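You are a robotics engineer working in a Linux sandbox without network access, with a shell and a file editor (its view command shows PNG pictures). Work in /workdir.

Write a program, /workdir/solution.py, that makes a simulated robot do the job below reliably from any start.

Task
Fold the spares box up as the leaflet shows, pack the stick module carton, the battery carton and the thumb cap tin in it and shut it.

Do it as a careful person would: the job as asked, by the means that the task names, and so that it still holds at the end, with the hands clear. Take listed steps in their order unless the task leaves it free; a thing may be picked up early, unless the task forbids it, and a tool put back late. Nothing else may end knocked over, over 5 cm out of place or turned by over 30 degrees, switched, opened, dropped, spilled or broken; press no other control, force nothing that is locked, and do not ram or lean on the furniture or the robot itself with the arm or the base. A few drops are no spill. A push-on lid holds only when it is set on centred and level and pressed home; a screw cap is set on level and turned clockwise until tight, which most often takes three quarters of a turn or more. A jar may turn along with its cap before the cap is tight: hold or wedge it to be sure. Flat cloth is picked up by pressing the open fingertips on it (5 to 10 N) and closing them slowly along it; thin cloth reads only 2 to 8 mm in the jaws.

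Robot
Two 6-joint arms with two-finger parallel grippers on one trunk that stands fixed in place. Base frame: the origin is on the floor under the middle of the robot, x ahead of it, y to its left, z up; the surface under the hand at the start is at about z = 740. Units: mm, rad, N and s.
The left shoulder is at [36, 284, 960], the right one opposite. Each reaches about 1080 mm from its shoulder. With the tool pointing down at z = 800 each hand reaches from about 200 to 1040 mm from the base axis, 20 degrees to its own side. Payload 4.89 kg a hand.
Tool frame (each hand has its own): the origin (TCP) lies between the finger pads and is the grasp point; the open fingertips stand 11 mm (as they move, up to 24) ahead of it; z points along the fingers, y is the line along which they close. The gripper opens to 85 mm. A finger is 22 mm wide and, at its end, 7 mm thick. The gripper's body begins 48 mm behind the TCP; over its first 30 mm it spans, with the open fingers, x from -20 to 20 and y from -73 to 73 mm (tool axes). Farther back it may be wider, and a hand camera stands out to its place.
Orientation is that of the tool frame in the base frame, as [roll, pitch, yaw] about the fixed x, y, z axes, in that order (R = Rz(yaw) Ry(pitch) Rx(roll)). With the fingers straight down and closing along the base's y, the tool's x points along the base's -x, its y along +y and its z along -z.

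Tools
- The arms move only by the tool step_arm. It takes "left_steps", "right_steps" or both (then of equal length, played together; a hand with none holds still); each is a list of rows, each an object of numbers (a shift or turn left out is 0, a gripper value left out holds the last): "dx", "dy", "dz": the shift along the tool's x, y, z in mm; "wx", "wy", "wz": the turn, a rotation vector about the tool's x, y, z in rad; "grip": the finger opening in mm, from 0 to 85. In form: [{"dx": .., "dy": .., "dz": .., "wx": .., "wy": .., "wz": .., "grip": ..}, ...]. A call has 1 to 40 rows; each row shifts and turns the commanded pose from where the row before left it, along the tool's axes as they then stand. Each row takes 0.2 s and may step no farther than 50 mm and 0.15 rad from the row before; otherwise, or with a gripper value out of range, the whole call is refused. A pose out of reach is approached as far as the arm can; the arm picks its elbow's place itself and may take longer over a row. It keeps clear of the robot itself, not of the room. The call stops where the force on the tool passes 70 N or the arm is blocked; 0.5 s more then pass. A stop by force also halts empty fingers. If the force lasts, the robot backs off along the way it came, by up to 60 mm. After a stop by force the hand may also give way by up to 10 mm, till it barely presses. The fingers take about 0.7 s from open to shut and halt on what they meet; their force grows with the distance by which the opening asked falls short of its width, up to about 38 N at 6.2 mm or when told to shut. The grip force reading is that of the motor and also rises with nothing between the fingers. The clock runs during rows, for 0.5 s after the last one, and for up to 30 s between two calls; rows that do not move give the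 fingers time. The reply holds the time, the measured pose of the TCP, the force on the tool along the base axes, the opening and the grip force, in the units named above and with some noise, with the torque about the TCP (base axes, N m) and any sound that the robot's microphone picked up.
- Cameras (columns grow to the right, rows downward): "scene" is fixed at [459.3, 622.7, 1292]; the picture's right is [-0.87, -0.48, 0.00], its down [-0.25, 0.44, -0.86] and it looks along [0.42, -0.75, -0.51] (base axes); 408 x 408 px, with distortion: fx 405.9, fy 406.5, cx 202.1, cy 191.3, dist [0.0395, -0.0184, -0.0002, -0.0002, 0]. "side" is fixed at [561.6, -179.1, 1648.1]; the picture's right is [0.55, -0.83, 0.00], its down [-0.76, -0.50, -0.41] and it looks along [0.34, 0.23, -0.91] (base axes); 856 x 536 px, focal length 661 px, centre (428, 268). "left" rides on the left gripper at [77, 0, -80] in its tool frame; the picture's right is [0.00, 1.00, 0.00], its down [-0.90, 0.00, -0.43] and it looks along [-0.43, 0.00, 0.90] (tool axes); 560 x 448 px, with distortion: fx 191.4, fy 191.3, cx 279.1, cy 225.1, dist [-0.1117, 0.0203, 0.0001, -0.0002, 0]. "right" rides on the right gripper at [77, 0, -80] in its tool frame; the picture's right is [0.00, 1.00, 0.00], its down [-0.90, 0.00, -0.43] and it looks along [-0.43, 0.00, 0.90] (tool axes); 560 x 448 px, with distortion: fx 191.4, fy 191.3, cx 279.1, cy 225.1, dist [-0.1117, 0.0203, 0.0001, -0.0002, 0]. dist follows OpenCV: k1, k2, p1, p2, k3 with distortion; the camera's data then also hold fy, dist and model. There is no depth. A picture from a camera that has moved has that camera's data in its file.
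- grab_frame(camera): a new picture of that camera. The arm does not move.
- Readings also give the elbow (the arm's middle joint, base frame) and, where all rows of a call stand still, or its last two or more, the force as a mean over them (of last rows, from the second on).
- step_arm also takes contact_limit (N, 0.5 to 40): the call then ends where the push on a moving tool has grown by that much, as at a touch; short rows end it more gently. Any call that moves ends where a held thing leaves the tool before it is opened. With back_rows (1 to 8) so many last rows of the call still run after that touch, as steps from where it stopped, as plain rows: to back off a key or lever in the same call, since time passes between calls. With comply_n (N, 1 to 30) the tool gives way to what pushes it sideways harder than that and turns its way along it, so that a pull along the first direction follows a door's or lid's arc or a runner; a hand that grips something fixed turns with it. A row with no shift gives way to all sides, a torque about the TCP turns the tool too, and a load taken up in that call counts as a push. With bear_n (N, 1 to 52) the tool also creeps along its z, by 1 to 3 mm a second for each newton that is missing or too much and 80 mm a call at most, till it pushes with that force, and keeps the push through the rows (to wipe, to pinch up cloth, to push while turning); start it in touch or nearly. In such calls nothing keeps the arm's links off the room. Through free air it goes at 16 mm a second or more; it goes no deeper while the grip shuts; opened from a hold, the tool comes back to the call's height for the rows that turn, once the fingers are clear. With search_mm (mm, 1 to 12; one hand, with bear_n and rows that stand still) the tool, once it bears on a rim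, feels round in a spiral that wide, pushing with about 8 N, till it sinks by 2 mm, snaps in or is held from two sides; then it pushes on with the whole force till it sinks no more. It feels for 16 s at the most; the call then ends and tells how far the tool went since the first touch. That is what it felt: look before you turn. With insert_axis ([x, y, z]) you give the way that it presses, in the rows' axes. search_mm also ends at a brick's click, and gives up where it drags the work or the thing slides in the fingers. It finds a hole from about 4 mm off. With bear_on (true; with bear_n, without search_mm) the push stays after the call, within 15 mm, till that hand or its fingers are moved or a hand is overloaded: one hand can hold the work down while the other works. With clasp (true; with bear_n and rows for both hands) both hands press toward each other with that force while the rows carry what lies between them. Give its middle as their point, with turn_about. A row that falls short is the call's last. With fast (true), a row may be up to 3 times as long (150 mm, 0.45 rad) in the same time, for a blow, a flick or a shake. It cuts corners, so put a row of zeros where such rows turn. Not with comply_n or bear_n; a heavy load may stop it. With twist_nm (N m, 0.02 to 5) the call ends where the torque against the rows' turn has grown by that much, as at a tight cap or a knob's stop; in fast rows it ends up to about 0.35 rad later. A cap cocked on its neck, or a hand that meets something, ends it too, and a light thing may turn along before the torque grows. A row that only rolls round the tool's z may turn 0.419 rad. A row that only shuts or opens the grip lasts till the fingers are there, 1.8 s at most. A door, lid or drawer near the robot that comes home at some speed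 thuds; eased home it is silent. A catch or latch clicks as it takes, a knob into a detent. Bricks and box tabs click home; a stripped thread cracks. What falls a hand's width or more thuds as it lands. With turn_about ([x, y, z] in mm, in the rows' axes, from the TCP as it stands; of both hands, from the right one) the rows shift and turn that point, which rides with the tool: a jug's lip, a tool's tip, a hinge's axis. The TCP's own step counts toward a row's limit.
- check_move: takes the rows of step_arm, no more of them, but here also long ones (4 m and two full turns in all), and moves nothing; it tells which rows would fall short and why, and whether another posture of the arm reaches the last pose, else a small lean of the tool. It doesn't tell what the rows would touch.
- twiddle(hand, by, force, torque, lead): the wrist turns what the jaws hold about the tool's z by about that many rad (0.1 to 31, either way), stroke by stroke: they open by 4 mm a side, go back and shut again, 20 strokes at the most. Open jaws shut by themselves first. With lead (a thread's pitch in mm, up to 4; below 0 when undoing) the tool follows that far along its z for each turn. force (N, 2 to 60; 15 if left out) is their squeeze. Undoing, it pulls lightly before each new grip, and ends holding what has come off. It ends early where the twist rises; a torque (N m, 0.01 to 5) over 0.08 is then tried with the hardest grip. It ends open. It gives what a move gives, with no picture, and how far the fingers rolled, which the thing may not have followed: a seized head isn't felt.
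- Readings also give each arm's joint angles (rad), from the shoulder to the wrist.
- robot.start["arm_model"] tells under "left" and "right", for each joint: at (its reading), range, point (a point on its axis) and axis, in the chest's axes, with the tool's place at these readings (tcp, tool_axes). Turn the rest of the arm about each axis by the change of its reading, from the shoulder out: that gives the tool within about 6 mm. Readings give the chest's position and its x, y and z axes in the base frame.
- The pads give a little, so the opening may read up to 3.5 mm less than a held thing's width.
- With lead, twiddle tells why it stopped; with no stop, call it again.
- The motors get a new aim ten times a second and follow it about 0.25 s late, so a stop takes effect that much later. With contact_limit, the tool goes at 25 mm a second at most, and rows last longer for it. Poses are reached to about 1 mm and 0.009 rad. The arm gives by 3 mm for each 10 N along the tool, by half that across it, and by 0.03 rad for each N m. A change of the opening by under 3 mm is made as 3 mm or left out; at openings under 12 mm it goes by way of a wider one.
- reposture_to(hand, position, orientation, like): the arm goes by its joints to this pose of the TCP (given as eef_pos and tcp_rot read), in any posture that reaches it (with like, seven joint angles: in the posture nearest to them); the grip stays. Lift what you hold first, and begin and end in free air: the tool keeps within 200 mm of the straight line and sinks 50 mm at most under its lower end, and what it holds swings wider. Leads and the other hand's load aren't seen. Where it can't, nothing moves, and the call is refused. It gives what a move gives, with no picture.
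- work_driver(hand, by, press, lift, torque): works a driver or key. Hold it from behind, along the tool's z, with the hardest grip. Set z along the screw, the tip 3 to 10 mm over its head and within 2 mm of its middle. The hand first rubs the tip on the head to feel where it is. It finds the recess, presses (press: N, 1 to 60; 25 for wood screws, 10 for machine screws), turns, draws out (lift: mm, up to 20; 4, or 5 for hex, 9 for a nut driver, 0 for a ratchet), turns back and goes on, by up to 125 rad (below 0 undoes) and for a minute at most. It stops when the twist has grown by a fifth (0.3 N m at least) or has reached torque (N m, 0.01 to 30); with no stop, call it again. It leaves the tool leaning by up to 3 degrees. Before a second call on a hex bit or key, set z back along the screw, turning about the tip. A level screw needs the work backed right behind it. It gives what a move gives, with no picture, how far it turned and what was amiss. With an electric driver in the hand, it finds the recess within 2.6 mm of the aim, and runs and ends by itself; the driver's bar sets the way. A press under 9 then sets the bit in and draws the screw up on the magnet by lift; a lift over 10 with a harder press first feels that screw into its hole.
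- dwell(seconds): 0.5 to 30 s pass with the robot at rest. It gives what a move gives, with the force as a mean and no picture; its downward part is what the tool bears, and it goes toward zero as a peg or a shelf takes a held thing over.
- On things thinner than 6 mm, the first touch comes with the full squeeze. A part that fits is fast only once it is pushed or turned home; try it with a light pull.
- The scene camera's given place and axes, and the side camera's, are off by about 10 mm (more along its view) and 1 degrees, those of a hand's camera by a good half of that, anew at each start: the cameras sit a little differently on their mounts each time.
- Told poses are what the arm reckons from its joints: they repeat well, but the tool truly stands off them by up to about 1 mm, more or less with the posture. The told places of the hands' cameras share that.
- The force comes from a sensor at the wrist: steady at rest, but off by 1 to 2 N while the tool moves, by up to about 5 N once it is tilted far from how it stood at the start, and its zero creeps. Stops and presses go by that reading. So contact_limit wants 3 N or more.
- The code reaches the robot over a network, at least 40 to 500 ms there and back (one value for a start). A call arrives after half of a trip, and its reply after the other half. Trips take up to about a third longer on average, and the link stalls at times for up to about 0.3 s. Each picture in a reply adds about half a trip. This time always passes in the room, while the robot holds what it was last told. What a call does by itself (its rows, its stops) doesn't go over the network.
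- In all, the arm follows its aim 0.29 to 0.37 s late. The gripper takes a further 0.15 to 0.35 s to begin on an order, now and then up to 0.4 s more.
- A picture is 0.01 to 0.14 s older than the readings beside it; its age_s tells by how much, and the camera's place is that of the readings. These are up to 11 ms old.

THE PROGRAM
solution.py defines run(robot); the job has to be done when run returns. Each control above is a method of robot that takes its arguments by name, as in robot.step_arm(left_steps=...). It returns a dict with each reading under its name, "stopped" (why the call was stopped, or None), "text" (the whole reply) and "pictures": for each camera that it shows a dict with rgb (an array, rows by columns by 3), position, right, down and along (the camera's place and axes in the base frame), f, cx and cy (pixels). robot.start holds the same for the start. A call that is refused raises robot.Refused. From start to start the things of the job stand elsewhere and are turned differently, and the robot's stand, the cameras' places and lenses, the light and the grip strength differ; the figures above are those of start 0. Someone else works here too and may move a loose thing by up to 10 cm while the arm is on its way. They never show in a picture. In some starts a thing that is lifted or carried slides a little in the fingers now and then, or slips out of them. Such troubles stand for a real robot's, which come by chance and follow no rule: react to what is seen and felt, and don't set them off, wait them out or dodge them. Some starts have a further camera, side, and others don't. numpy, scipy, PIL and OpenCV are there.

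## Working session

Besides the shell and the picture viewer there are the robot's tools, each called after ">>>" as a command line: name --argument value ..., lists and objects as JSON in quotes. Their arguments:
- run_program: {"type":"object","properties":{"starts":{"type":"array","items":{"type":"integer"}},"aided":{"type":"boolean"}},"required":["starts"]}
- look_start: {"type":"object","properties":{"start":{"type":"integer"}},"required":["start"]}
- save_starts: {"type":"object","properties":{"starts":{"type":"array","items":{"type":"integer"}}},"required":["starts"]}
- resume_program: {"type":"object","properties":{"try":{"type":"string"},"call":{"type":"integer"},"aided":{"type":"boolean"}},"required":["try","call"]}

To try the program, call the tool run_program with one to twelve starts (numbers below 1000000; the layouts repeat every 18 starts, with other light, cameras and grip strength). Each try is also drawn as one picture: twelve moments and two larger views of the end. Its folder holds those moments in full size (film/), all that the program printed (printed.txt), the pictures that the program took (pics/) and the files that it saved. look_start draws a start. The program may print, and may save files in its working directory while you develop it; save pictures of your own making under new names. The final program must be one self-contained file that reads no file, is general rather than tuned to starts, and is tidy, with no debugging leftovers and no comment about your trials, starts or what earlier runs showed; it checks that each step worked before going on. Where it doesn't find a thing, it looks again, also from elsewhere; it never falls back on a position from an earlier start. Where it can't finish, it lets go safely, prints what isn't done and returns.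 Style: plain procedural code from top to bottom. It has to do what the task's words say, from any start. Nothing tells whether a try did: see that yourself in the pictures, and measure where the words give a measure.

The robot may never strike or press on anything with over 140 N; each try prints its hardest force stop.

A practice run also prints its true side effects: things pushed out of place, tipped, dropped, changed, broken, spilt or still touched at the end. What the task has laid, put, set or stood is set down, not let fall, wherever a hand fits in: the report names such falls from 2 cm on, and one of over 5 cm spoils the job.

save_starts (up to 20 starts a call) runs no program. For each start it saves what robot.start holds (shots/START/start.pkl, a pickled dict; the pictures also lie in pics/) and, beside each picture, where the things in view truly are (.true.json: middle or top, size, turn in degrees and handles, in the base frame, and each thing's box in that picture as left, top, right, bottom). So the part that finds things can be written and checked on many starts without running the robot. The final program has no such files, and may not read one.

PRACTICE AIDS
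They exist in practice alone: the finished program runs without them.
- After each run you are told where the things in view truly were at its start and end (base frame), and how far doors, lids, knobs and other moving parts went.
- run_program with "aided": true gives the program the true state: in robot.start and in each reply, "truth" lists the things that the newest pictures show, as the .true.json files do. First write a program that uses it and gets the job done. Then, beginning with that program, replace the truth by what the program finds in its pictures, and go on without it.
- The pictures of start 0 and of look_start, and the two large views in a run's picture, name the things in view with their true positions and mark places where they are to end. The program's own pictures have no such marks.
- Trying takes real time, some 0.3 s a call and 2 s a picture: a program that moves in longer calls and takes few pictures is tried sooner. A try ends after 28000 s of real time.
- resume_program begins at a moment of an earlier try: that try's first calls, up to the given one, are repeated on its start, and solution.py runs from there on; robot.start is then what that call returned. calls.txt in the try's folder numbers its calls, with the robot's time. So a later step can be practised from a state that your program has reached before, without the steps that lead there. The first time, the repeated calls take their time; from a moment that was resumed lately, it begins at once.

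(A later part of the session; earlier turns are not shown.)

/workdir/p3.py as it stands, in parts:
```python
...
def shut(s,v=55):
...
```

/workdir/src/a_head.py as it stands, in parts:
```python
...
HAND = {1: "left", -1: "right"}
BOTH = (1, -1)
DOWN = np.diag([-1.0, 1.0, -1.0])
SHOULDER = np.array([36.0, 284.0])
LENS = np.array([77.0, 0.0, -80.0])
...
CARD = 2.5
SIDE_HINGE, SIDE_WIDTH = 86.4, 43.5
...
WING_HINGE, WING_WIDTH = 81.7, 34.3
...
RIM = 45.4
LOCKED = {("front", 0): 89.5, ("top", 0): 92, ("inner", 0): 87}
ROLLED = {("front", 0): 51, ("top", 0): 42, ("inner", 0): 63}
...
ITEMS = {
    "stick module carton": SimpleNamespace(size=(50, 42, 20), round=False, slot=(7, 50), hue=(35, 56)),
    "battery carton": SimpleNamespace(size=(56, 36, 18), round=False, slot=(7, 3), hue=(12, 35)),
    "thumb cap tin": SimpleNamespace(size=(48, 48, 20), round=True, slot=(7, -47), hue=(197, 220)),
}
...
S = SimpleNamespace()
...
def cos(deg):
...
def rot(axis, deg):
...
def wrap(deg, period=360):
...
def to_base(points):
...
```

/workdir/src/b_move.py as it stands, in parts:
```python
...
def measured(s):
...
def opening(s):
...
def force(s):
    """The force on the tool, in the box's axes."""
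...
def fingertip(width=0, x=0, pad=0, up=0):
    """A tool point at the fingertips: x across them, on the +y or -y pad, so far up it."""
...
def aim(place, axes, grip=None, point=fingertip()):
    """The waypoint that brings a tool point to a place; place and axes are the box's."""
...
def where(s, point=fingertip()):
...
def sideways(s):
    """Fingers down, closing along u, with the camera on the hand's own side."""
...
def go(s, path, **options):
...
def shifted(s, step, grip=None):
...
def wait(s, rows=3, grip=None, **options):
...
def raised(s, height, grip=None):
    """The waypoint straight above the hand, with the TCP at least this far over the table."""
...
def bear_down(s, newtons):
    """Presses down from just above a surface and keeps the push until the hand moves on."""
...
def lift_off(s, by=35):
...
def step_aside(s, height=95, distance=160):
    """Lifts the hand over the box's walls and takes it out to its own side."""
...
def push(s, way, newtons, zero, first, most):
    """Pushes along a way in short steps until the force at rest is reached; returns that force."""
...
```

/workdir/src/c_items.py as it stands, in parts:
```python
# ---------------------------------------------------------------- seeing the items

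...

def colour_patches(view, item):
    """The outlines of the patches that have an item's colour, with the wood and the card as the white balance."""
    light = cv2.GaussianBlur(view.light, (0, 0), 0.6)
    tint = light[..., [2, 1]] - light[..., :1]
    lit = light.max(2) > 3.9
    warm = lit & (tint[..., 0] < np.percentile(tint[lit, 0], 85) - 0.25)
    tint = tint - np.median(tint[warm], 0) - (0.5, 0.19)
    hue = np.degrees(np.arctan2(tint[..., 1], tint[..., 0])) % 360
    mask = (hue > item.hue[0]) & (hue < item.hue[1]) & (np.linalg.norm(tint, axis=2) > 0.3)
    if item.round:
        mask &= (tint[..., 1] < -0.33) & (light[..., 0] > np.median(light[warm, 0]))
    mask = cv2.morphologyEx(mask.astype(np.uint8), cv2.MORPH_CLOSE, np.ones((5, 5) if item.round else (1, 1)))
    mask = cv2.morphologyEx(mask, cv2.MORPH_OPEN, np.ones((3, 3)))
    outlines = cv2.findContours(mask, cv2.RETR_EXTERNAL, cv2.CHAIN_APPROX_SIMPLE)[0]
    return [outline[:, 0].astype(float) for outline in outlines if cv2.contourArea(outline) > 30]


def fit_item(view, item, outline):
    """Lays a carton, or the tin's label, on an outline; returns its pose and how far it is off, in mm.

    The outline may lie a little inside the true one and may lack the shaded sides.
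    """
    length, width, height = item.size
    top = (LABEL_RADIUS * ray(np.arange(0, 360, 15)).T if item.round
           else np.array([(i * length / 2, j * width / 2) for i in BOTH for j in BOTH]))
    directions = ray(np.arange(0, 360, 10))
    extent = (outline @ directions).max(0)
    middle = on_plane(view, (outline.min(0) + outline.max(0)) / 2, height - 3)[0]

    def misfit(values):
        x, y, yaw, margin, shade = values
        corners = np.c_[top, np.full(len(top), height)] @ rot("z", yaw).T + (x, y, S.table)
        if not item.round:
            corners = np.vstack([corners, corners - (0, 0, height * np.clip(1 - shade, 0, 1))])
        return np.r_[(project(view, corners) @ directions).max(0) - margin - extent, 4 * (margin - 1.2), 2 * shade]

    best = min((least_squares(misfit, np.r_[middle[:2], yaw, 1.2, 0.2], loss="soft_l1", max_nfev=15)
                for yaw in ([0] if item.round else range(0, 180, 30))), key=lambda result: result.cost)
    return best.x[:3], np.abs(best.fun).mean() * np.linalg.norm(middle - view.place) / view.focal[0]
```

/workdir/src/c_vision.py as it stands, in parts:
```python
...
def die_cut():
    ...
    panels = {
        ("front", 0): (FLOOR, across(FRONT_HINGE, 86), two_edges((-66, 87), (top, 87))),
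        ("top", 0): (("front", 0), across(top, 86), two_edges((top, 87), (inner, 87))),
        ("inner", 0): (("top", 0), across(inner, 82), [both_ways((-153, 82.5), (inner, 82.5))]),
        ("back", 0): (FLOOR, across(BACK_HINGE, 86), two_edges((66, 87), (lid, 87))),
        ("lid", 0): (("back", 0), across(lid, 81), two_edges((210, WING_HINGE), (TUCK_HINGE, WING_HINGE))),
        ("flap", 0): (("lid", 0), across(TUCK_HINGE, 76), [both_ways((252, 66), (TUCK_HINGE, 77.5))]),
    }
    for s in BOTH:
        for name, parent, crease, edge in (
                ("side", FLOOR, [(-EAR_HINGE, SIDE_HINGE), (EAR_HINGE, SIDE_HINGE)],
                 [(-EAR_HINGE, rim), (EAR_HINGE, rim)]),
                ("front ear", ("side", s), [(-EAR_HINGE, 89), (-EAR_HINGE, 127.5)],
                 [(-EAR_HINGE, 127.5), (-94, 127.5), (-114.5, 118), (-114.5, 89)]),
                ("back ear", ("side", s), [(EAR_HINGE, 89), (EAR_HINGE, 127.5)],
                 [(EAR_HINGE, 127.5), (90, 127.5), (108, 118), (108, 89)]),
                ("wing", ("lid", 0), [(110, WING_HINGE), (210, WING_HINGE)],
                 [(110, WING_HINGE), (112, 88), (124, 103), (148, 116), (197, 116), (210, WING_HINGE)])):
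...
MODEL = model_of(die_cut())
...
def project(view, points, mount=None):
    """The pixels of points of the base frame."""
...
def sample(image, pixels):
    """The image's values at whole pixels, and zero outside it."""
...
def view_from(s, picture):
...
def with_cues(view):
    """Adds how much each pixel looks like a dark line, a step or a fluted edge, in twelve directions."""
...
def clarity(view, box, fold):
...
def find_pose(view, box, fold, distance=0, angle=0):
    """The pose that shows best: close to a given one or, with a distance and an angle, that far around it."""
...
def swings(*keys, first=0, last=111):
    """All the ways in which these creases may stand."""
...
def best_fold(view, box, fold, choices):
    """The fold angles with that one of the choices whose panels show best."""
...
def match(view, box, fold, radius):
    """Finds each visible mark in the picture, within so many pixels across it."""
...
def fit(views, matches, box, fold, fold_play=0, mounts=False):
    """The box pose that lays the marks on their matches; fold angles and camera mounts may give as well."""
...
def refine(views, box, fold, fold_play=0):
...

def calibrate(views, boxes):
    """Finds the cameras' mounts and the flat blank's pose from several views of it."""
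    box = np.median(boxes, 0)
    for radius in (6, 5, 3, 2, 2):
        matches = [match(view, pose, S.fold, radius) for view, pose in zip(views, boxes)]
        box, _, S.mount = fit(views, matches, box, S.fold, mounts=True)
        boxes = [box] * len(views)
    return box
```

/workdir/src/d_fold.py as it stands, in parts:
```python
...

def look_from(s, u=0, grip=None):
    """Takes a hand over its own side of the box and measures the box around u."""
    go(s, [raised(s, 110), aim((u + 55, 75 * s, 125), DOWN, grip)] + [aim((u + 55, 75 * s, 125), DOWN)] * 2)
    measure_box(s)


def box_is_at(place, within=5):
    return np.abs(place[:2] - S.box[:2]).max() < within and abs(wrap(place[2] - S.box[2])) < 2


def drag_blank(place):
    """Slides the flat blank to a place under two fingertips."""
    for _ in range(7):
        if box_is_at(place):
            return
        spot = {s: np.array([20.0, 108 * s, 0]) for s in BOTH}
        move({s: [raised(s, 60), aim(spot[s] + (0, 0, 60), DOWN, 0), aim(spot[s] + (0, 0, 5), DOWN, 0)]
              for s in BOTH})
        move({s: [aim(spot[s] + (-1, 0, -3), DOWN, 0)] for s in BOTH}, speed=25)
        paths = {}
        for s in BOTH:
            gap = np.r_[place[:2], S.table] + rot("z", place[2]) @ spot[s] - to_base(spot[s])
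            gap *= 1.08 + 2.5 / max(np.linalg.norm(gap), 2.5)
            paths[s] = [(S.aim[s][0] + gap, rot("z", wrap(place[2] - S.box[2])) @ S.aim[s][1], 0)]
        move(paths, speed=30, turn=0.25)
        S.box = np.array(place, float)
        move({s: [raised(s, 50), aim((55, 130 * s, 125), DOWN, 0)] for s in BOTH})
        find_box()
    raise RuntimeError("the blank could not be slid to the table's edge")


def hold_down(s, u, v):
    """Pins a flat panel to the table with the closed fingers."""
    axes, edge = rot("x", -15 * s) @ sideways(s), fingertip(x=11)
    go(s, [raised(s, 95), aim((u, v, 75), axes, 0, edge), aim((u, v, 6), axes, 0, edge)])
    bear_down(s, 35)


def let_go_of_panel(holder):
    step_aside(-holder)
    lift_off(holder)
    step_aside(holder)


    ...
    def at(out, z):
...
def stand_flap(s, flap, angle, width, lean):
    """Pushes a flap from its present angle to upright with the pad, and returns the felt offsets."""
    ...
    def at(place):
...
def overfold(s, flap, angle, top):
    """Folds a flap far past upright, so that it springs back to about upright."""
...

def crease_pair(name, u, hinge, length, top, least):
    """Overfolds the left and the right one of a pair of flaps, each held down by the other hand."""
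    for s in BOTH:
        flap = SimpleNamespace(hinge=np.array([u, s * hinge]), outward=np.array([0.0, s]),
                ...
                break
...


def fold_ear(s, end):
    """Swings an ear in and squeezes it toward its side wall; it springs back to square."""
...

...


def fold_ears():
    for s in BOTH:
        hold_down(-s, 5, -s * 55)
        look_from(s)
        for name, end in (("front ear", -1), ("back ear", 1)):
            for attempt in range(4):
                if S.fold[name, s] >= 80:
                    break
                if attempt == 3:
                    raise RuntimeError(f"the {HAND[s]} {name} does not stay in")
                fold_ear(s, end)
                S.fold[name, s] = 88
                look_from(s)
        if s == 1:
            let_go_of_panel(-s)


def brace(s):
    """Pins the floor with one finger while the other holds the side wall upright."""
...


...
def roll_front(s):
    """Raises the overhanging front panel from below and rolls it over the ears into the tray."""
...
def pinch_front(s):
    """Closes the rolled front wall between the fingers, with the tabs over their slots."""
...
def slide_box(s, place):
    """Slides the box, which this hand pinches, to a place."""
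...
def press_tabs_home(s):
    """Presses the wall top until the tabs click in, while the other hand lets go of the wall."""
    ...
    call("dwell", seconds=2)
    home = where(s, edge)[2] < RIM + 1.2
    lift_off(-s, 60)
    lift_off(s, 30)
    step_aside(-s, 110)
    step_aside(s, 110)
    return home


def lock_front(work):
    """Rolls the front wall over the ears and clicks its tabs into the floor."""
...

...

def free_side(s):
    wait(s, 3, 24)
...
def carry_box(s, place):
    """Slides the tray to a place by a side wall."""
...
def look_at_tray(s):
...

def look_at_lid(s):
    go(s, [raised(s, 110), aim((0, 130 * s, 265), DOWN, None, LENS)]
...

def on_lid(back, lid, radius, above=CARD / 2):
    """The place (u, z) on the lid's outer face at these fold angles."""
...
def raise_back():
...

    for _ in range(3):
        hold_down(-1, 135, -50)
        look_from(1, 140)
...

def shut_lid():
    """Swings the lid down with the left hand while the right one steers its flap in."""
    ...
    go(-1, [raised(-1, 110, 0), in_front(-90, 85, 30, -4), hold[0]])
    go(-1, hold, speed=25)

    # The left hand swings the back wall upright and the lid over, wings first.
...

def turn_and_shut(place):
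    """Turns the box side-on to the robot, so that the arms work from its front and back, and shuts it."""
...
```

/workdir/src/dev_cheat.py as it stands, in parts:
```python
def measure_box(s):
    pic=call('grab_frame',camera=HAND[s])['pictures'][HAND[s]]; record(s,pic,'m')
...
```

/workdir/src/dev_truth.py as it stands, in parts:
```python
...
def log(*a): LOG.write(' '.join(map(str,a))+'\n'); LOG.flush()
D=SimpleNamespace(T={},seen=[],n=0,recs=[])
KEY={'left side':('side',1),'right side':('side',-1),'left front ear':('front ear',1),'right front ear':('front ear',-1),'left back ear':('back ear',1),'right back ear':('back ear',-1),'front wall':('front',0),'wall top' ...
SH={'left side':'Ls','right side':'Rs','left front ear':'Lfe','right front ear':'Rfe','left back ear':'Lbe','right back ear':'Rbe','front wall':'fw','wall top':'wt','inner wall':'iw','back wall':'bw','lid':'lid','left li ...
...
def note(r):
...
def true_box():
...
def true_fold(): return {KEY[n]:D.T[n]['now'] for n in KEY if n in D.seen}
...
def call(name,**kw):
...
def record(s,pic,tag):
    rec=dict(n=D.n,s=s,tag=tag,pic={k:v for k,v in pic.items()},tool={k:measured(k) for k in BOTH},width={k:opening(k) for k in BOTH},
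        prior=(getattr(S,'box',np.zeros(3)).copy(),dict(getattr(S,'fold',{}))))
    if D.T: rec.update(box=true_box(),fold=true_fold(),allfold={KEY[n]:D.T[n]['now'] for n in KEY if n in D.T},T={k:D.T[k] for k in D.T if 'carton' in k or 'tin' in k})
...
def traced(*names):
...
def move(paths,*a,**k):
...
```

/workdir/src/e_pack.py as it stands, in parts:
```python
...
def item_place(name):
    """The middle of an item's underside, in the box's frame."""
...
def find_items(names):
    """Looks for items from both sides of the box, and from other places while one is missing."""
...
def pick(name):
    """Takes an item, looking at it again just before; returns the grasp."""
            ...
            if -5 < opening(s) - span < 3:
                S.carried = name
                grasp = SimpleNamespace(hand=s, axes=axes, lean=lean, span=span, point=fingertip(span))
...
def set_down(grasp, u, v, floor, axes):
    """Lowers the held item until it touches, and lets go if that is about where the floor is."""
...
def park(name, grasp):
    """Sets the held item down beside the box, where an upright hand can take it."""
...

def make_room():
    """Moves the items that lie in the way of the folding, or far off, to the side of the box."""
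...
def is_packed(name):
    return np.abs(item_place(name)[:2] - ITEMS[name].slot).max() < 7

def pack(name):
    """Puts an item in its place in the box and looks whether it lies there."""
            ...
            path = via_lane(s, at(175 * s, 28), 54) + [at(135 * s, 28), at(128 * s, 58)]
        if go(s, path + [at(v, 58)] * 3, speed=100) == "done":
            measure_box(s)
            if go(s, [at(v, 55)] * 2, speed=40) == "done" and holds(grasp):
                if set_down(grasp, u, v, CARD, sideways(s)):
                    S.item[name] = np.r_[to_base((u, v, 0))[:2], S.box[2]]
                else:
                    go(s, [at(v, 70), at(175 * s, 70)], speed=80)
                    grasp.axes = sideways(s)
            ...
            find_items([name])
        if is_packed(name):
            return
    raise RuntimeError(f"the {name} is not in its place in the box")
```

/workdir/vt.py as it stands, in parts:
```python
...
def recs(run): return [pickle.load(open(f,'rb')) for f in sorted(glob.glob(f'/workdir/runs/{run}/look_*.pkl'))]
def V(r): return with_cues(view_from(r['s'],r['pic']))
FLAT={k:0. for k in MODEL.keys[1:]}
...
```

```bash
cd /workdir && cp -r src src_bak5 && python3 - <<'E'
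def edit(p,*pairs):
    t=open(p).read()
    for a,b in pairs:
        if isinstance(a,tuple):
            i=t.index(a[0]); j=t.index(a[1],i) if a[1] else len(t); t=t[:i]+b+t[j:]
        else:
            assert a in t,(p,a); t=t.replace(a,b)
    open(p,'w').write(t)
open('ed.py','w').write('''def edit(p,*pairs):
    p='/workdir/src/'+p+'.py'; t=open(p).read()
    for a,b in pairs:
        if isinstance(a,tuple):
            i=t.index(a[0]); j=t.index(a[1],i) if a[1] else len(t); t=t[:i]+b+t[j:]
        else:
            assert a in t,(p,a); t=t.replace(a,b)
    open(p,'w').write(t)
''')
edit('src/a_head.py',
 (('LOCKED = ','SHUT = '),'''FRONT = ("front", 0), ("top", 0), ("inner", 0)
LOCKED = dict(zip(FRONT, (89.5, 92, 87)))
UNLOCKED = [dict(zip(FRONT, (wall, *roll))) for wall in range(0, 80, 4)
            for roll in ((0, 0), (10, 15), (22, 60), (42, 60))]
'''),
 ('SHOULDER = ','TABLE_ABOUT = 740.0\nSHOULDER = '))
edit('src/c_vision.py',
 (('def calibrate(',None),'''def calibrate(views, box):
    """Finds the cameras' mounts and the flat blank's pose from several views; tells whether all of them agree."""
    boxes = [find_pose(view, box, S.fold, 21, 3.5) for view in views]
    S.box = np.median(boxes, 0)
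    for radius in (6, 5, 3, 2, 2):
        matches = [match(view, pose, S.fold, radius) for view, pose in zip(views, boxes)]
        S.box, _, S.mount = fit(views, matches, S.box, S.fold, mounts=True)
        boxes = [S.box] * len(views)
    return min(clarity(view, S.box, S.fold) for view in views) > 0.18


def see_box(view, unsure):
    """Updates the box's pose and fold angles from a view, and tells whether the box shows in it.

    Each member of unsure lists the ways in which some of the panels may stand.
    """
    best = 0.2, None, None
    for distance, angle in ((0, 0), (112, 28)):
        box, fold = find_pose(view, S.box, S.fold, distance, angle), S.fold
        for choices in unsure:
            fold = best_fold(view, box, fold, choices)
        box, fold = refine([view], box, fold, 3)
        best = max(best, (clarity(view, box, fold), box, fold), key=lambda found: found[0])
        if best[0] > 0.28:
            break
    if best[1] is not None:
        S.box, S.fold = best[1:]
    return best[1] is not None


def measure_box(s, *unsure):
    if not see_box(with_cues(take_view(s)), unsure):
        raise RuntimeError("the box is not to be seen as it was expected")


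'''))
edit('src/c_items.py',
 ('how far it is off, in mm.','how far it is off, in pixels.'),
 ('np.abs(best.fun).mean() * np.linalg.norm(middle - view.place) / view.focal[0]','np.abs(best.fun).mean()'),
 (('def colour_patches','    hue = '),'''def tint_of(view):
    """Each pixel's log(B/R) and log(G/R), balanced by the wood and the card, and which pixels show those."""
    light = cv2.GaussianBlur(view.light, (0, 0), 0.6)
    tint = light[..., [2, 1]] - light[..., :1]
    lit = light.max(2) > 3.9
    warm = lit & (tint[..., 0] < np.percentile(tint[lit, 0], 85) - 0.25)
    return tint - np.median(tint[warm], 0) - (0.5, 0.19), warm


def table_edges(views):
    """The x of the table's front edge and the y of its left edge: where the wood ends."""
    x, y = np.mgrid[480:900, -250:560]
    points = np.stack([x, y, np.full(x.shape, S.table)], -1)
    front, left = 0, 0
    for view in views:
        pixels = project(view, points)
        wood = sample(tint_of(view)[0][..., 0] < -0.27, pixels).astype(float)
        clear = ndimage.minimum_filter(sample(view.clear, pixels), 9)
        front += (ndimage.gaussian_filter1d(wood, 2, 0, 1) * clear).sum(1)
        left -= (ndimage.gaussian_filter1d(wood, 2, 1, 1) * clear).sum(0)
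    return x[front.argmax(), 0], y[0, left.argmax()]


def colour_patches(view, item):
    """The outlines of the patches that have an item's colour."""
    tint, warm = tint_of(view)
'''),
 ("(light[..., 0] > np.median(light[warm, 0]))","(view.light[..., 0] > np.median(view.light[warm, 0]))"),
 ("seeing the items","seeing the table and the items"),
 ("    mask = cv2.morphologyEx(mask.astype(np.uint8), cv2.MORPH_CLOSE, np.ones((5, 5) if item.round else (1, 1)))\n    mask = cv2.morphologyEx(mask, cv2.MORPH_OPEN","        mask = cv2.morphologyEx(mask.astype(np.uint8), cv2.MORPH_CLOSE, np.ones((5, 5)))\n    mask = cv2.morphologyEx(mask.astype(np.uint8), cv2.MORPH_OPEN"))
open('src/c_items.py','a').write('''

def see_items(s, names):
    """Updates the poses of those of the items that a hand's camera shows on the table, and names them."""
    view, seen = take_view(s), []
    for name in names:
        fits = [fit_item(view, ITEMS[name], outline) for outline in colour_patches(view, ITEMS[name])]
        fits = [(pose, error) for pose, error in fits
                if error < 0.95 and 0 < pose[0] - S.front < 500 and 0 < S.left - pose[1] < 750]
        if fits:
            S.item[name] = min(fits, key=lambda found: found[1])[0]
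            seen.append(name)
    return seen


''')
edit('src/d_fold.py',
 (('def look_from','def box_is_at'),'''def look_from(s, u, *unsure):
    """Takes a hand over its own side of the box and measures the box around u."""
    go(s, [raised(s, 110)] + [aim((u + 55, 75 * s, 125), DOWN)] * 3)
    measure_box(s, *unsure)


def descend(s, waypoint):
    if go(s, [waypoint], contact_limit=9) != "done":
        raise RuntimeError(f"something is in the way of the {HAND[s]} hand")


'''),
 ('''        move({s: [raised(s, 50), aim((55, 130 * s, 125), DOWN, 0)] for s in BOTH})
        find_box()
''','''        move({s: [raised(s, 50)] + [aim((55, 130 * s, 125), DOWN, 0)] * 3 for s in BOTH})
        measure_box(-1)
'''),
 (('def hold_down','def let_go_of_panel'),'''def hold_and_look(s, u, v, look_u):
    """Pins a flat panel to the table with the closed fingers, and looks at the box with the other hand."""
    axes, edge = rot("x", -15 * s) @ sideways(s), fingertip(x=11)
    go(s, [raised(s, 95), aim((u, v, 75), axes, 0, edge), aim((u, v, 56), axes, 0, edge)])
    descend(s, aim((u, v, 7), axes, 0, edge))
    bear_down(s, 35)
    look_from(-s, look_u)
    if np.linalg.norm(where(s, edge)[:2] - (u, v)) > 14:
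        raise RuntimeError("the box has been moved")


'''),
 (('def crease_pair','def fold_ear('),'''def crease_pair(name, u, hinge, length, least):
    """Overfolds the left and the right one of a pair of flaps, each held down by the other hand."""
    for s in BOTH:
        if S.fold[name, s] >= least:
            continue
        flap = SimpleNamespace(hinge=np.array([u, s * hinge]), outward=np.array([0.0, s]),
                               length=length, axes=DOWN, pad=s)
        ears = [swings((ear, s), first=-45) for ear in ("front ear", "back ear") if name == "side"]
        hold_and_look(-s, u * 0.93 + 5, -s * (hinge - 26.5), u * 0.8)
        for top in (143, 144, 146):
            overfold(s, flap, S.fold[name, s], top)
            look_from(s, u * 0.8, swings((name, s)), *ears)
            if S.fold[name, s] >= least:
                break
        else:
            raise RuntimeError(f"the {HAND[s]} {name} does not stand")
        let_go_of_panel(-s)


def fold_sides():
    get_ready()
    crease_pair("side", 0, SIDE_HINGE, SIDE_WIDTH, 76)


def fold_wings():
    get_ready()
    crease_pair("wing", 172, WING_HINGE, WING_WIDTH, 82)


'''),
 (('def fold_ears','def brace'),'''def fold_ears():
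    get_ready()
    for s in BOTH:
        hold_and_look(-s, 5, -s * 55, 0)
        for ear, end in ((("front ear", s), -1), (("back ear", s), 1)):
            for _ in range(3):
                if S.fold[ear] < 78:
                    fold_ear(s, end)
                    look_from(s, 0, swings(ear, first=-45))
            if S.fold[ear] < 78:
                raise RuntimeError(f"the {HAND[s]} {ear[0]} does not stay in")
        let_go_of_panel(-s)


'''),
 (('def lock_front','def free_side'),'''def lock_front():
    """Rolls the front wall over the ears and clicks its tabs into the floor."""
    if S.fold["front", 0] > 82:
        return
    get_ready()
    hold_and_look(1, 5, 55, 0)
    brace(-1)
    lift_off(1)
    step_aside(1)
    if S.fold["inner", 0] < 40:
        roll_front(1)
    pinched = pinch_front(1)
    if not pinched:
        wait(1, 5, 66)
        go(1, [shifted(1, (-25, 0, 10)), shifted(1, (-45, 0, 70))], speed=60)
        step_aside(1, 110)
    lift_off(-1, 60)
    go(-1, [aim((20, -160, 85), sideways(-1))])
    if pinched:
        slide_box(1, S.work + (52, 0, 0))
        press_tabs_home(-1)
        S.fold.update({**LOCKED, ("side", 1): 90, ("side", -1): 90})
    look_from(-1, 0, [LOCKED] + UNLOCKED)
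    if S.fold["front", 0] < 82:
        raise RuntimeError("the front wall's tabs are not locked")


def grip_side(s):
    """Pinches the top of a side wall."""
    place = np.array([-15, s * (SIDE_HINGE + 29 * cos(S.fold["side", s])), 29])
    go(s, [raised(s, 110, 24), aim(place + (0, 0, 50), DOWN, 24), aim(place + (0, 0, 26), DOWN, 24)])
    descend(s, aim(place, DOWN, 24))
    wait(s, 4, 0)
    if opening(s) < 0.8:
        raise RuntimeError("the side wall is not between the fingers")


'''),
 ('''    home = where(s, edge)[2] < RIM + 1.2
''',''),('''    step_aside(s, 110)
    return home
''','''    step_aside(s, 110)
'''),
 (('def look_at_lid','def on_lid'),'''def get_ready():
    """Brings the box to the place of work and clears the space around it."""
    look_at_tray(-1)
    standing = [s for s in (-1, 1) if S.fold["side", s] > 70]
    if not standing:
        drag_blank(S.work)
    elif not box_is_at(S.work, 8):
        step_aside(-standing[0], 120, 175)
        carry_box(standing[0], S.work)
    make_room()


def look_at_lid(s):
    go(s, [raised(s, 110), aim((0, 130 * s, 265), DOWN, None, LENS)]
       + [aim((45, 110 * s, 265), rot("y", -12) @ DOWN, None, LENS)] * 3)
    measure_box(s, swings(("back", 0), ("lid", 0), last=60), swings(("flap", 0)))


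'''),
 (('''    for _ in range(3):
        hold_down(-1, 135''','def shut_lid'),'''    if S.fold["back", 0] > 22:
        return
    get_ready()
    hold_and_look(-1, 135, -50, 140)
    stand_flap(1, flap, S.fold["flap", 0], 60, 3)
    go(1, [at(0, 40, ahead=-15), at(0, 20, ahead=-6), at(0, 12, ahead=-2)], speed=25)
    go(1, [at(0, 0)] * 4)
    if opening(1) < 0.8:
        raise RuntimeError("the lid flap is not between the fingers")
    lift_off(-1)
    step_aside(-1)
    grip_side(-1)
    go(1, [at(a, 0) for a in (10, 25, 40, 55, 70, 82, 91, 98)], speed=60)
    call("dwell", seconds=4)
    go(1, [at(a, 0) for a in (85, 72, 60)], speed=80)
    wait(1, 2, 45)
    go(1, [at(60, 45, 50)])
    S.fold.update({("back", 0): 33, ("lid", 0): 13, ("flap", 0): 49})
    step_aside(1, 210)
    free_side(-1)
    look_at_lid(-1)
    if S.fold["back", 0] < 22:
        raise RuntimeError("the back wall is not raised")


'''),
 ('''    go(-1, hold, speed=25)
''','''    zero = force(-1)
    go(-1, hold, speed=25)
    if (force(-1) - zero)[2] < 3:
        raise RuntimeError("the front wall is not under the fingers")
'''),
 (('def turn_and_shut',None),'''def is_shut():
    return S.fold["back", 0] > 80 and abs(S.fold["back", 0] + S.fold["lid", 0] - 180) < 5


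def turn_and_shut():
    """Turns the box side-on to the robot, so that the arms work from its front and back, and shuts it."""
    if is_shut():
        return
    place = S.work + (77, -10, 90)
    step_aside(1, 210, 280)
    go(1, [(np.r_[place[:2] + (30, 280), S.table + 210], DOWN, 0)])
    look_at_tray(-1)
    if not box_is_at(place, 15):
        carry_box(-1, place)
    shut_lid()
    go(-1, [raised(-1, 110)] + [aim((-170, 0, 150), rot("y", -25) @ DOWN, None, LENS)] * 3)
    measure_box(-1, swings(("back", 0), ("lid", 0), first=6, last=99))
    if not is_shut():
        raise RuntimeError("the lid does not stay shut")


'''))
edit('src/e_pack.py',
 (('def make_room','    for s in BOTH:\n        step_aside(s, 120'),'''def lies_aside(name):
    u, v, _ = item_place(name)
    return u < 260 and abs(v) > (195 if u < 135 else 165)


def make_room():
    """Moves the items that lie in the way of the folding, or far off, to the side of the box."""
    find_items(ITEMS)
    for name in ITEMS:
        for _ in range(3):
            if not lies_aside(name):
                park(name, pick(name))
        if not lies_aside(name):
            raise RuntimeError(f"the {name} could not be moved beside the box")
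'''),
 ('.max() < 7','.max() < 9'),
 ('''        if go(s, path + [at(v, 58)] * 3, speed=100) == "done":''','''        landed = False
        if go(s, path + [at(v, 58)] * 3, speed=100) == "done":'''),
 ('''                if set_down(grasp, u, v, CARD, sideways(s)):
                    S.item[name] = np.r_[to_base((u, v, 0))[:2], S.box[2]]
                else:
''','''                landed = set_down(grasp, u, v, CARD, sideways(s))
                if not landed:
'''),
 ('''        if is_packed(name):
            return
    raise RuntimeError(f"the {name} is not in its place in the box")
''','''        if landed and is_packed(name):
            return
    raise RuntimeError(f"the {name} is not in its place in the box")


def pack_items():
    find_items(ITEMS)
    for name in ITEMS:
        if not is_packed(name):
            pack(name)
'''))
open('src/f_run.py','w').write('''# ---------------------------------------------------------------- the job

def survey(x, y):
    """The views of both hands from high over a place on the table."""
    move({s: [raised(s, 230)] + [(np.array([x, y + 140 * s, S.table + 230]), DOWN, 0)] * 3 for s in BOTH})
    return [with_cues(take_view(s)) for s in BOTH]


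def circle_blank():
    """Three views of the blank from each hand, with the hand turned another way in each."""
    aside = {s: [(np.array([620, S.box[1] + 270 * s, S.table + 190]), DOWN, 0)] for s in BOTH}
    move(aside)
    views = []
    for s in BOTH:
        for yaw in (0, -75, 75):
            axes, shoulder = rot("z", yaw) @ DOWN, SHOULDER * (1, s)
            arm = (to_base((25, 0, 0)) - axes @ (50, 0, 0))[:2] - shoulder
            go(s, [(np.r_[shoulder + arm * min(1, 800 / np.linalg.norm(arm)), S.table + 175], axes, 0)] * 3)
            views.append(with_cues(take_view(s)))
        go(s, aside[s])
    return views


def feel_table():
    """Finds the table's height by a touch on the blank."""
    s = 1 if S.box[1] > 0 else -1
    go(s, [aim((0, 60 * s, 120), DOWN, 0)] + [aim((0, 60 * s, 30), DOWN, 0)] * 3)
    zero = force(s)
    if go(s, [shifted(s, (0, 0, -60))], speed=12, contact_limit=5) != "touched":
        raise RuntimeError("the table could not be felt")
    push(s, (0, 0, -1), 6, zero, 0.5, 6)
    S.table += where(s)[2] - CARD
    step_aside(s, 120)


def find_blank():
    """Finds the flat blank, the table's height and edges, and how the cameras sit on the hands."""
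    for x, y in STATIONS:
        S.mount = {s: np.zeros(6) for s in BOTH}
        overview = survey(x, y)
        poses = [(find_pose(view, np.array([x + 50.0, y, 0]), S.fold, 210, 49), view) for view in overview]
        S.box = max(poses, key=lambda pair: clarity(pair[1], pair[0], S.fold))[0]
        views = circle_blank()
        if calibrate(views, S.box):
            feel_table()
            calibrate(views, S.box)
            S.front, S.left = table_edges(overview)
            S.work = np.array([S.front + 25, np.clip(S.left - 270, -20, 120), 0.0])
            return
    raise RuntimeError("the blank could not be found")


def find_box():
    """Looks for the box afresh, taking no fold for granted."""
    unsure = [swings((name, s), first=-45 * ("ear" in name))
              for name in ("side", "front ear", "back ear", "wing") for s in BOTH]
    unsure += [[LOCKED] + UNLOCKED, swings(("back", 0), ("lid", 0), last=99), swings(("flap", 0))]
    for x, y in STATIONS:
        if any([see_box(view, unsure) for view in survey(x, y)]):
            return
    raise RuntimeError("the box could not be found")


def let_go():
    """Sets down what is carried and takes the hands up and out; the one that holds the box down goes last."""
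    S.aim = {s: measured(s) for s in BOTH}
    for s in sorted(BOTH, key=lambda hand: force(hand)[2]):
        if S.carried == s:
            S.carried = None
            go(s, [shifted(s, (0, 0, S.table + 15 - S.aim[s][0][2]))], contact_limit=4)
        if opening(s) > 0.8 and S.aim[s][0][2] < S.table + 170:
            wait(s, 4, min(opening(s) + 14, 85))
        position, axes = S.aim[s]
        go(s, [(position - 50 * axes[:, 2], axes, None)], speed=60)
        step_aside(s, 210, 230)


STATIONS = (720, 30), (660, 160), (660, -100)
STEPS = {
    "find the blank": find_blank,
    "fold up the sides": fold_sides,
    "fold in the ears": fold_ears,
    "lock the front wall": lock_front,
    "fold the lid's wings": fold_wings,
    "raise the back wall": raise_back,
    "pack the cartons and the tin": pack_items,
    "shut the lid": turn_and_shut,
}


def carry_out(name):
    """Does a step; after trouble it lets go, looks afresh and tries again. Tells whether the step is done."""
    for attempt in range(4):
        try:
            if attempt:
                let_go()
            if attempt and S.work is not None:
                find_box()
            STEPS[name]()
            return True
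        except (RuntimeError, S.robot.Refused) as trouble:
            print(f"Trouble with the step '{name}': {trouble}")
    return False


def run(robot):
    S.robot, S.now = robot, robot.start
    S.aim = {s: measured(s) for s in BOTH}
    S.table, S.box, S.fold = TABLE_ABOUT, np.zeros(3), dict.fromkeys(MODEL.keys[1:], 0.0)
    S.item, S.carried, S.work = {}, None, None
    left_to_do = list(STEPS)
    while left_to_do and carry_out(left_to_do[0]):
        left_to_do.pop(0)
    try:
        let_go()
    except (RuntimeError, robot.Refused) as trouble:
        print(f"The hands could not be taken clear: {trouble}")
    print("Not done: " + ", ".join(left_to_do) if left_to_do else "The box is folded, packed and shut.")
''')
edit('src/e_pack.py',('S.carried = name','S.carried = s'))
E
cat > src/dev_log.py <<'E'

# ---- dev: vision logging on top of dev_truth helpers
_take_view=take_view
def take_view(s):
    pic=call('grab_frame',camera=HAND[s])['pictures'][HAND[s]]; record(s,pic,'v'); return view_from(s,pic)
_see_box=see_box
def see_box(view,unsure):
    t=time.process_time(); ok=_see_box(view,unsure); o=f"[{D.n}] see{view.hand} ok={ok} c={clarity(view,S.box,S.fold):.2f} {time.process_time()-t:.1f}s box={S.box.round(1).tolist()}"
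    o+=' '+' '.join(f"{SH[n]}={S.fold[k]:.0f}" for n,k in KEY.items() if any(k in c[0] for c in unsure))
    if D.T:
        tf=true_fold(); e=S.box-true_box()
        if np.abs(e).max()>1.5: o+=f" ERR {e.round(1).tolist()}"
        o+=''.join(f" !{SH[n]} {S.fold[k]:.0f}/{tf[k]:.0f}" for n,k in KEY.items() if k in tf and abs(tf[k]-S.fold[k])>6)
    log(o.replace(', ',',')); return ok
_see_items=see_items
def see_items(s,names):
    seen=_see_items(s,names); o=f"[{D.n}] items{s}"
    for n in names:
        o+=f" {n[:4]}="+(str(np.r_[item_place(n)[:2],wrap(S.item[n][2]-S.box[2],180)].round().astype(int).tolist()) if n in seen else '-')
        if n in seen and n in D.seen:
            e=S.item[n]-(D.T[n]['centre'][:2]+[D.T[n]['yaw']]); e[2]=0 if ITEMS[n].round else wrap(e[2],180)
            if np.abs(e).max()>4: o+=f" ERR{e.round().tolist()}"
    log(o.replace(', ',',')); return seen
_calibrate=calibrate
def calibrate(views,box):
    ok=_calibrate(views,box); log(f"[{D.n}] calib {ok} table={S.table:.1f} box={S.box.round(1)} err={(S.box-true_box()).round(1) if D.T else ''} c={[round(float(clarity(v,S.box,S.fold)),2) for v in views]} m={[S.mount[s].round(1).tolist() for s in BOTH]}"); return ok
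_carry_out=carry_out
def carry_out(name):
    ok=_carry_out(name); log(f"[{D.n}] == {name} {ok} t={S.now['t']:.0f}"+(f" edges {S.front},{S.left}" if 'blank' in name and ok else '')); pickle.dump({k:v for k,v in vars(S).items() if k not in('robot','now')},open(f'S_{D.n:04d}.pkl','wb')); return ok
_print=print
def print(*a): _print(*a); log(f'[{D.n}] PRINT',*a)
traced('roll_front','pinch_front','press_tabs_home','shut_lid','grip_side','set_down','let_go')
_run=run
def run(robot):
    note(robot.start); _run(robot)
E
python3 - <<'E'
exec(open('/workdir/ed.py').read())
edit('dev_truth',(('def measure_box(s):',None),''),
 ("prior=(getattr(S,'box',np.zeros(3)).copy(),dict(getattr(S,'fold',{}))))","prior=(S.box.copy(),dict(S.fold)),mount=dict(S.mount),table=S.table)"))
E
./mk a_head b_move c_vision c_items d_fold e_pack f_run dev_truth dev_log
cat > t.py <<'E'
exec(open('vt.py').read())
for run in sys.argv[1:]:
    R=recs(run); S.mount={s:np.zeros(6) for s in BOTH}; S.fold=dict(FLAT); t=time.time()
    print(calibrate([V(r) for r in R[2:8]],R[2]['box']+(6,-9,1)),S.box-R[2]['box'],time.time()-t); t=time.time()
    print(table_edges([V(r) for r in R[:2]]),table_edges([V(r) for r in R[:1]]),table_edges([V(r) for r in R[1:2]]),time.time()-t)
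E
python3 t.py 051_start14 051_start11 051_start3 046_start2
```

```text
True [-0.2  0.   0.2] 10.244873523712158
(np.int64(598), np.int64(291)) (np.int64(598), np.int64(292)) (np.int64(597), np.int64(291)) 2.9603986740112305
True [-0.8 -0.  -0. ] 10.057097673416138
(np.int64(597), np.int64(291)) (np.int64(597), np.int64(292)) (np.int64(598), np.int64(290)) 2.8800559043884277
True [-0.4  0.8 -0.4] 10.182926416397095
(np.int64(598), np.int64(292)) (np.int64(596), np.int64(292)) (np.int64(599), np.int64(292)) 2.923449993133545
False [-1.   1.4 -0.5] 10.1685209274292
(np.int64(601), np.int64(293)) (np.int64(892), np.int64(293)) (np.int64(601), np.int64(-33)) 2.8364384174346924Traceback (most recent call last):
  File "<stdin>", line 2, in <module>
  File "<string>", line 5, in edit
ValueError: substring not found
```

```bash
cd /workdir && python3 - <<'E'
exec(open('/workdir/ed.py').read())
edit('dev_truth',("prior=(getattr(S,'box',np.zeros(3)).copy(),dict(getattr(S,'fold',{}))))","prior=(S.box.copy(),dict(S.fold)),mount=dict(S.mount),table=S.table)"))
edit('f_run',("S.front + 25","S.front + 37"))
E
./mk a_head b_move c_vision c_items d_fold e_pack f_run dev_truth dev_log && python3 -m pyflakes solution.py 2>&1 | head; grep -n "hold_down\|ROLLED\|find_box" solution.py; wc -l solution.py
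```

```text
python3.13: No module named pyflakes
1391:def find_box():
1436:                find_box()
1568 solution.py
```

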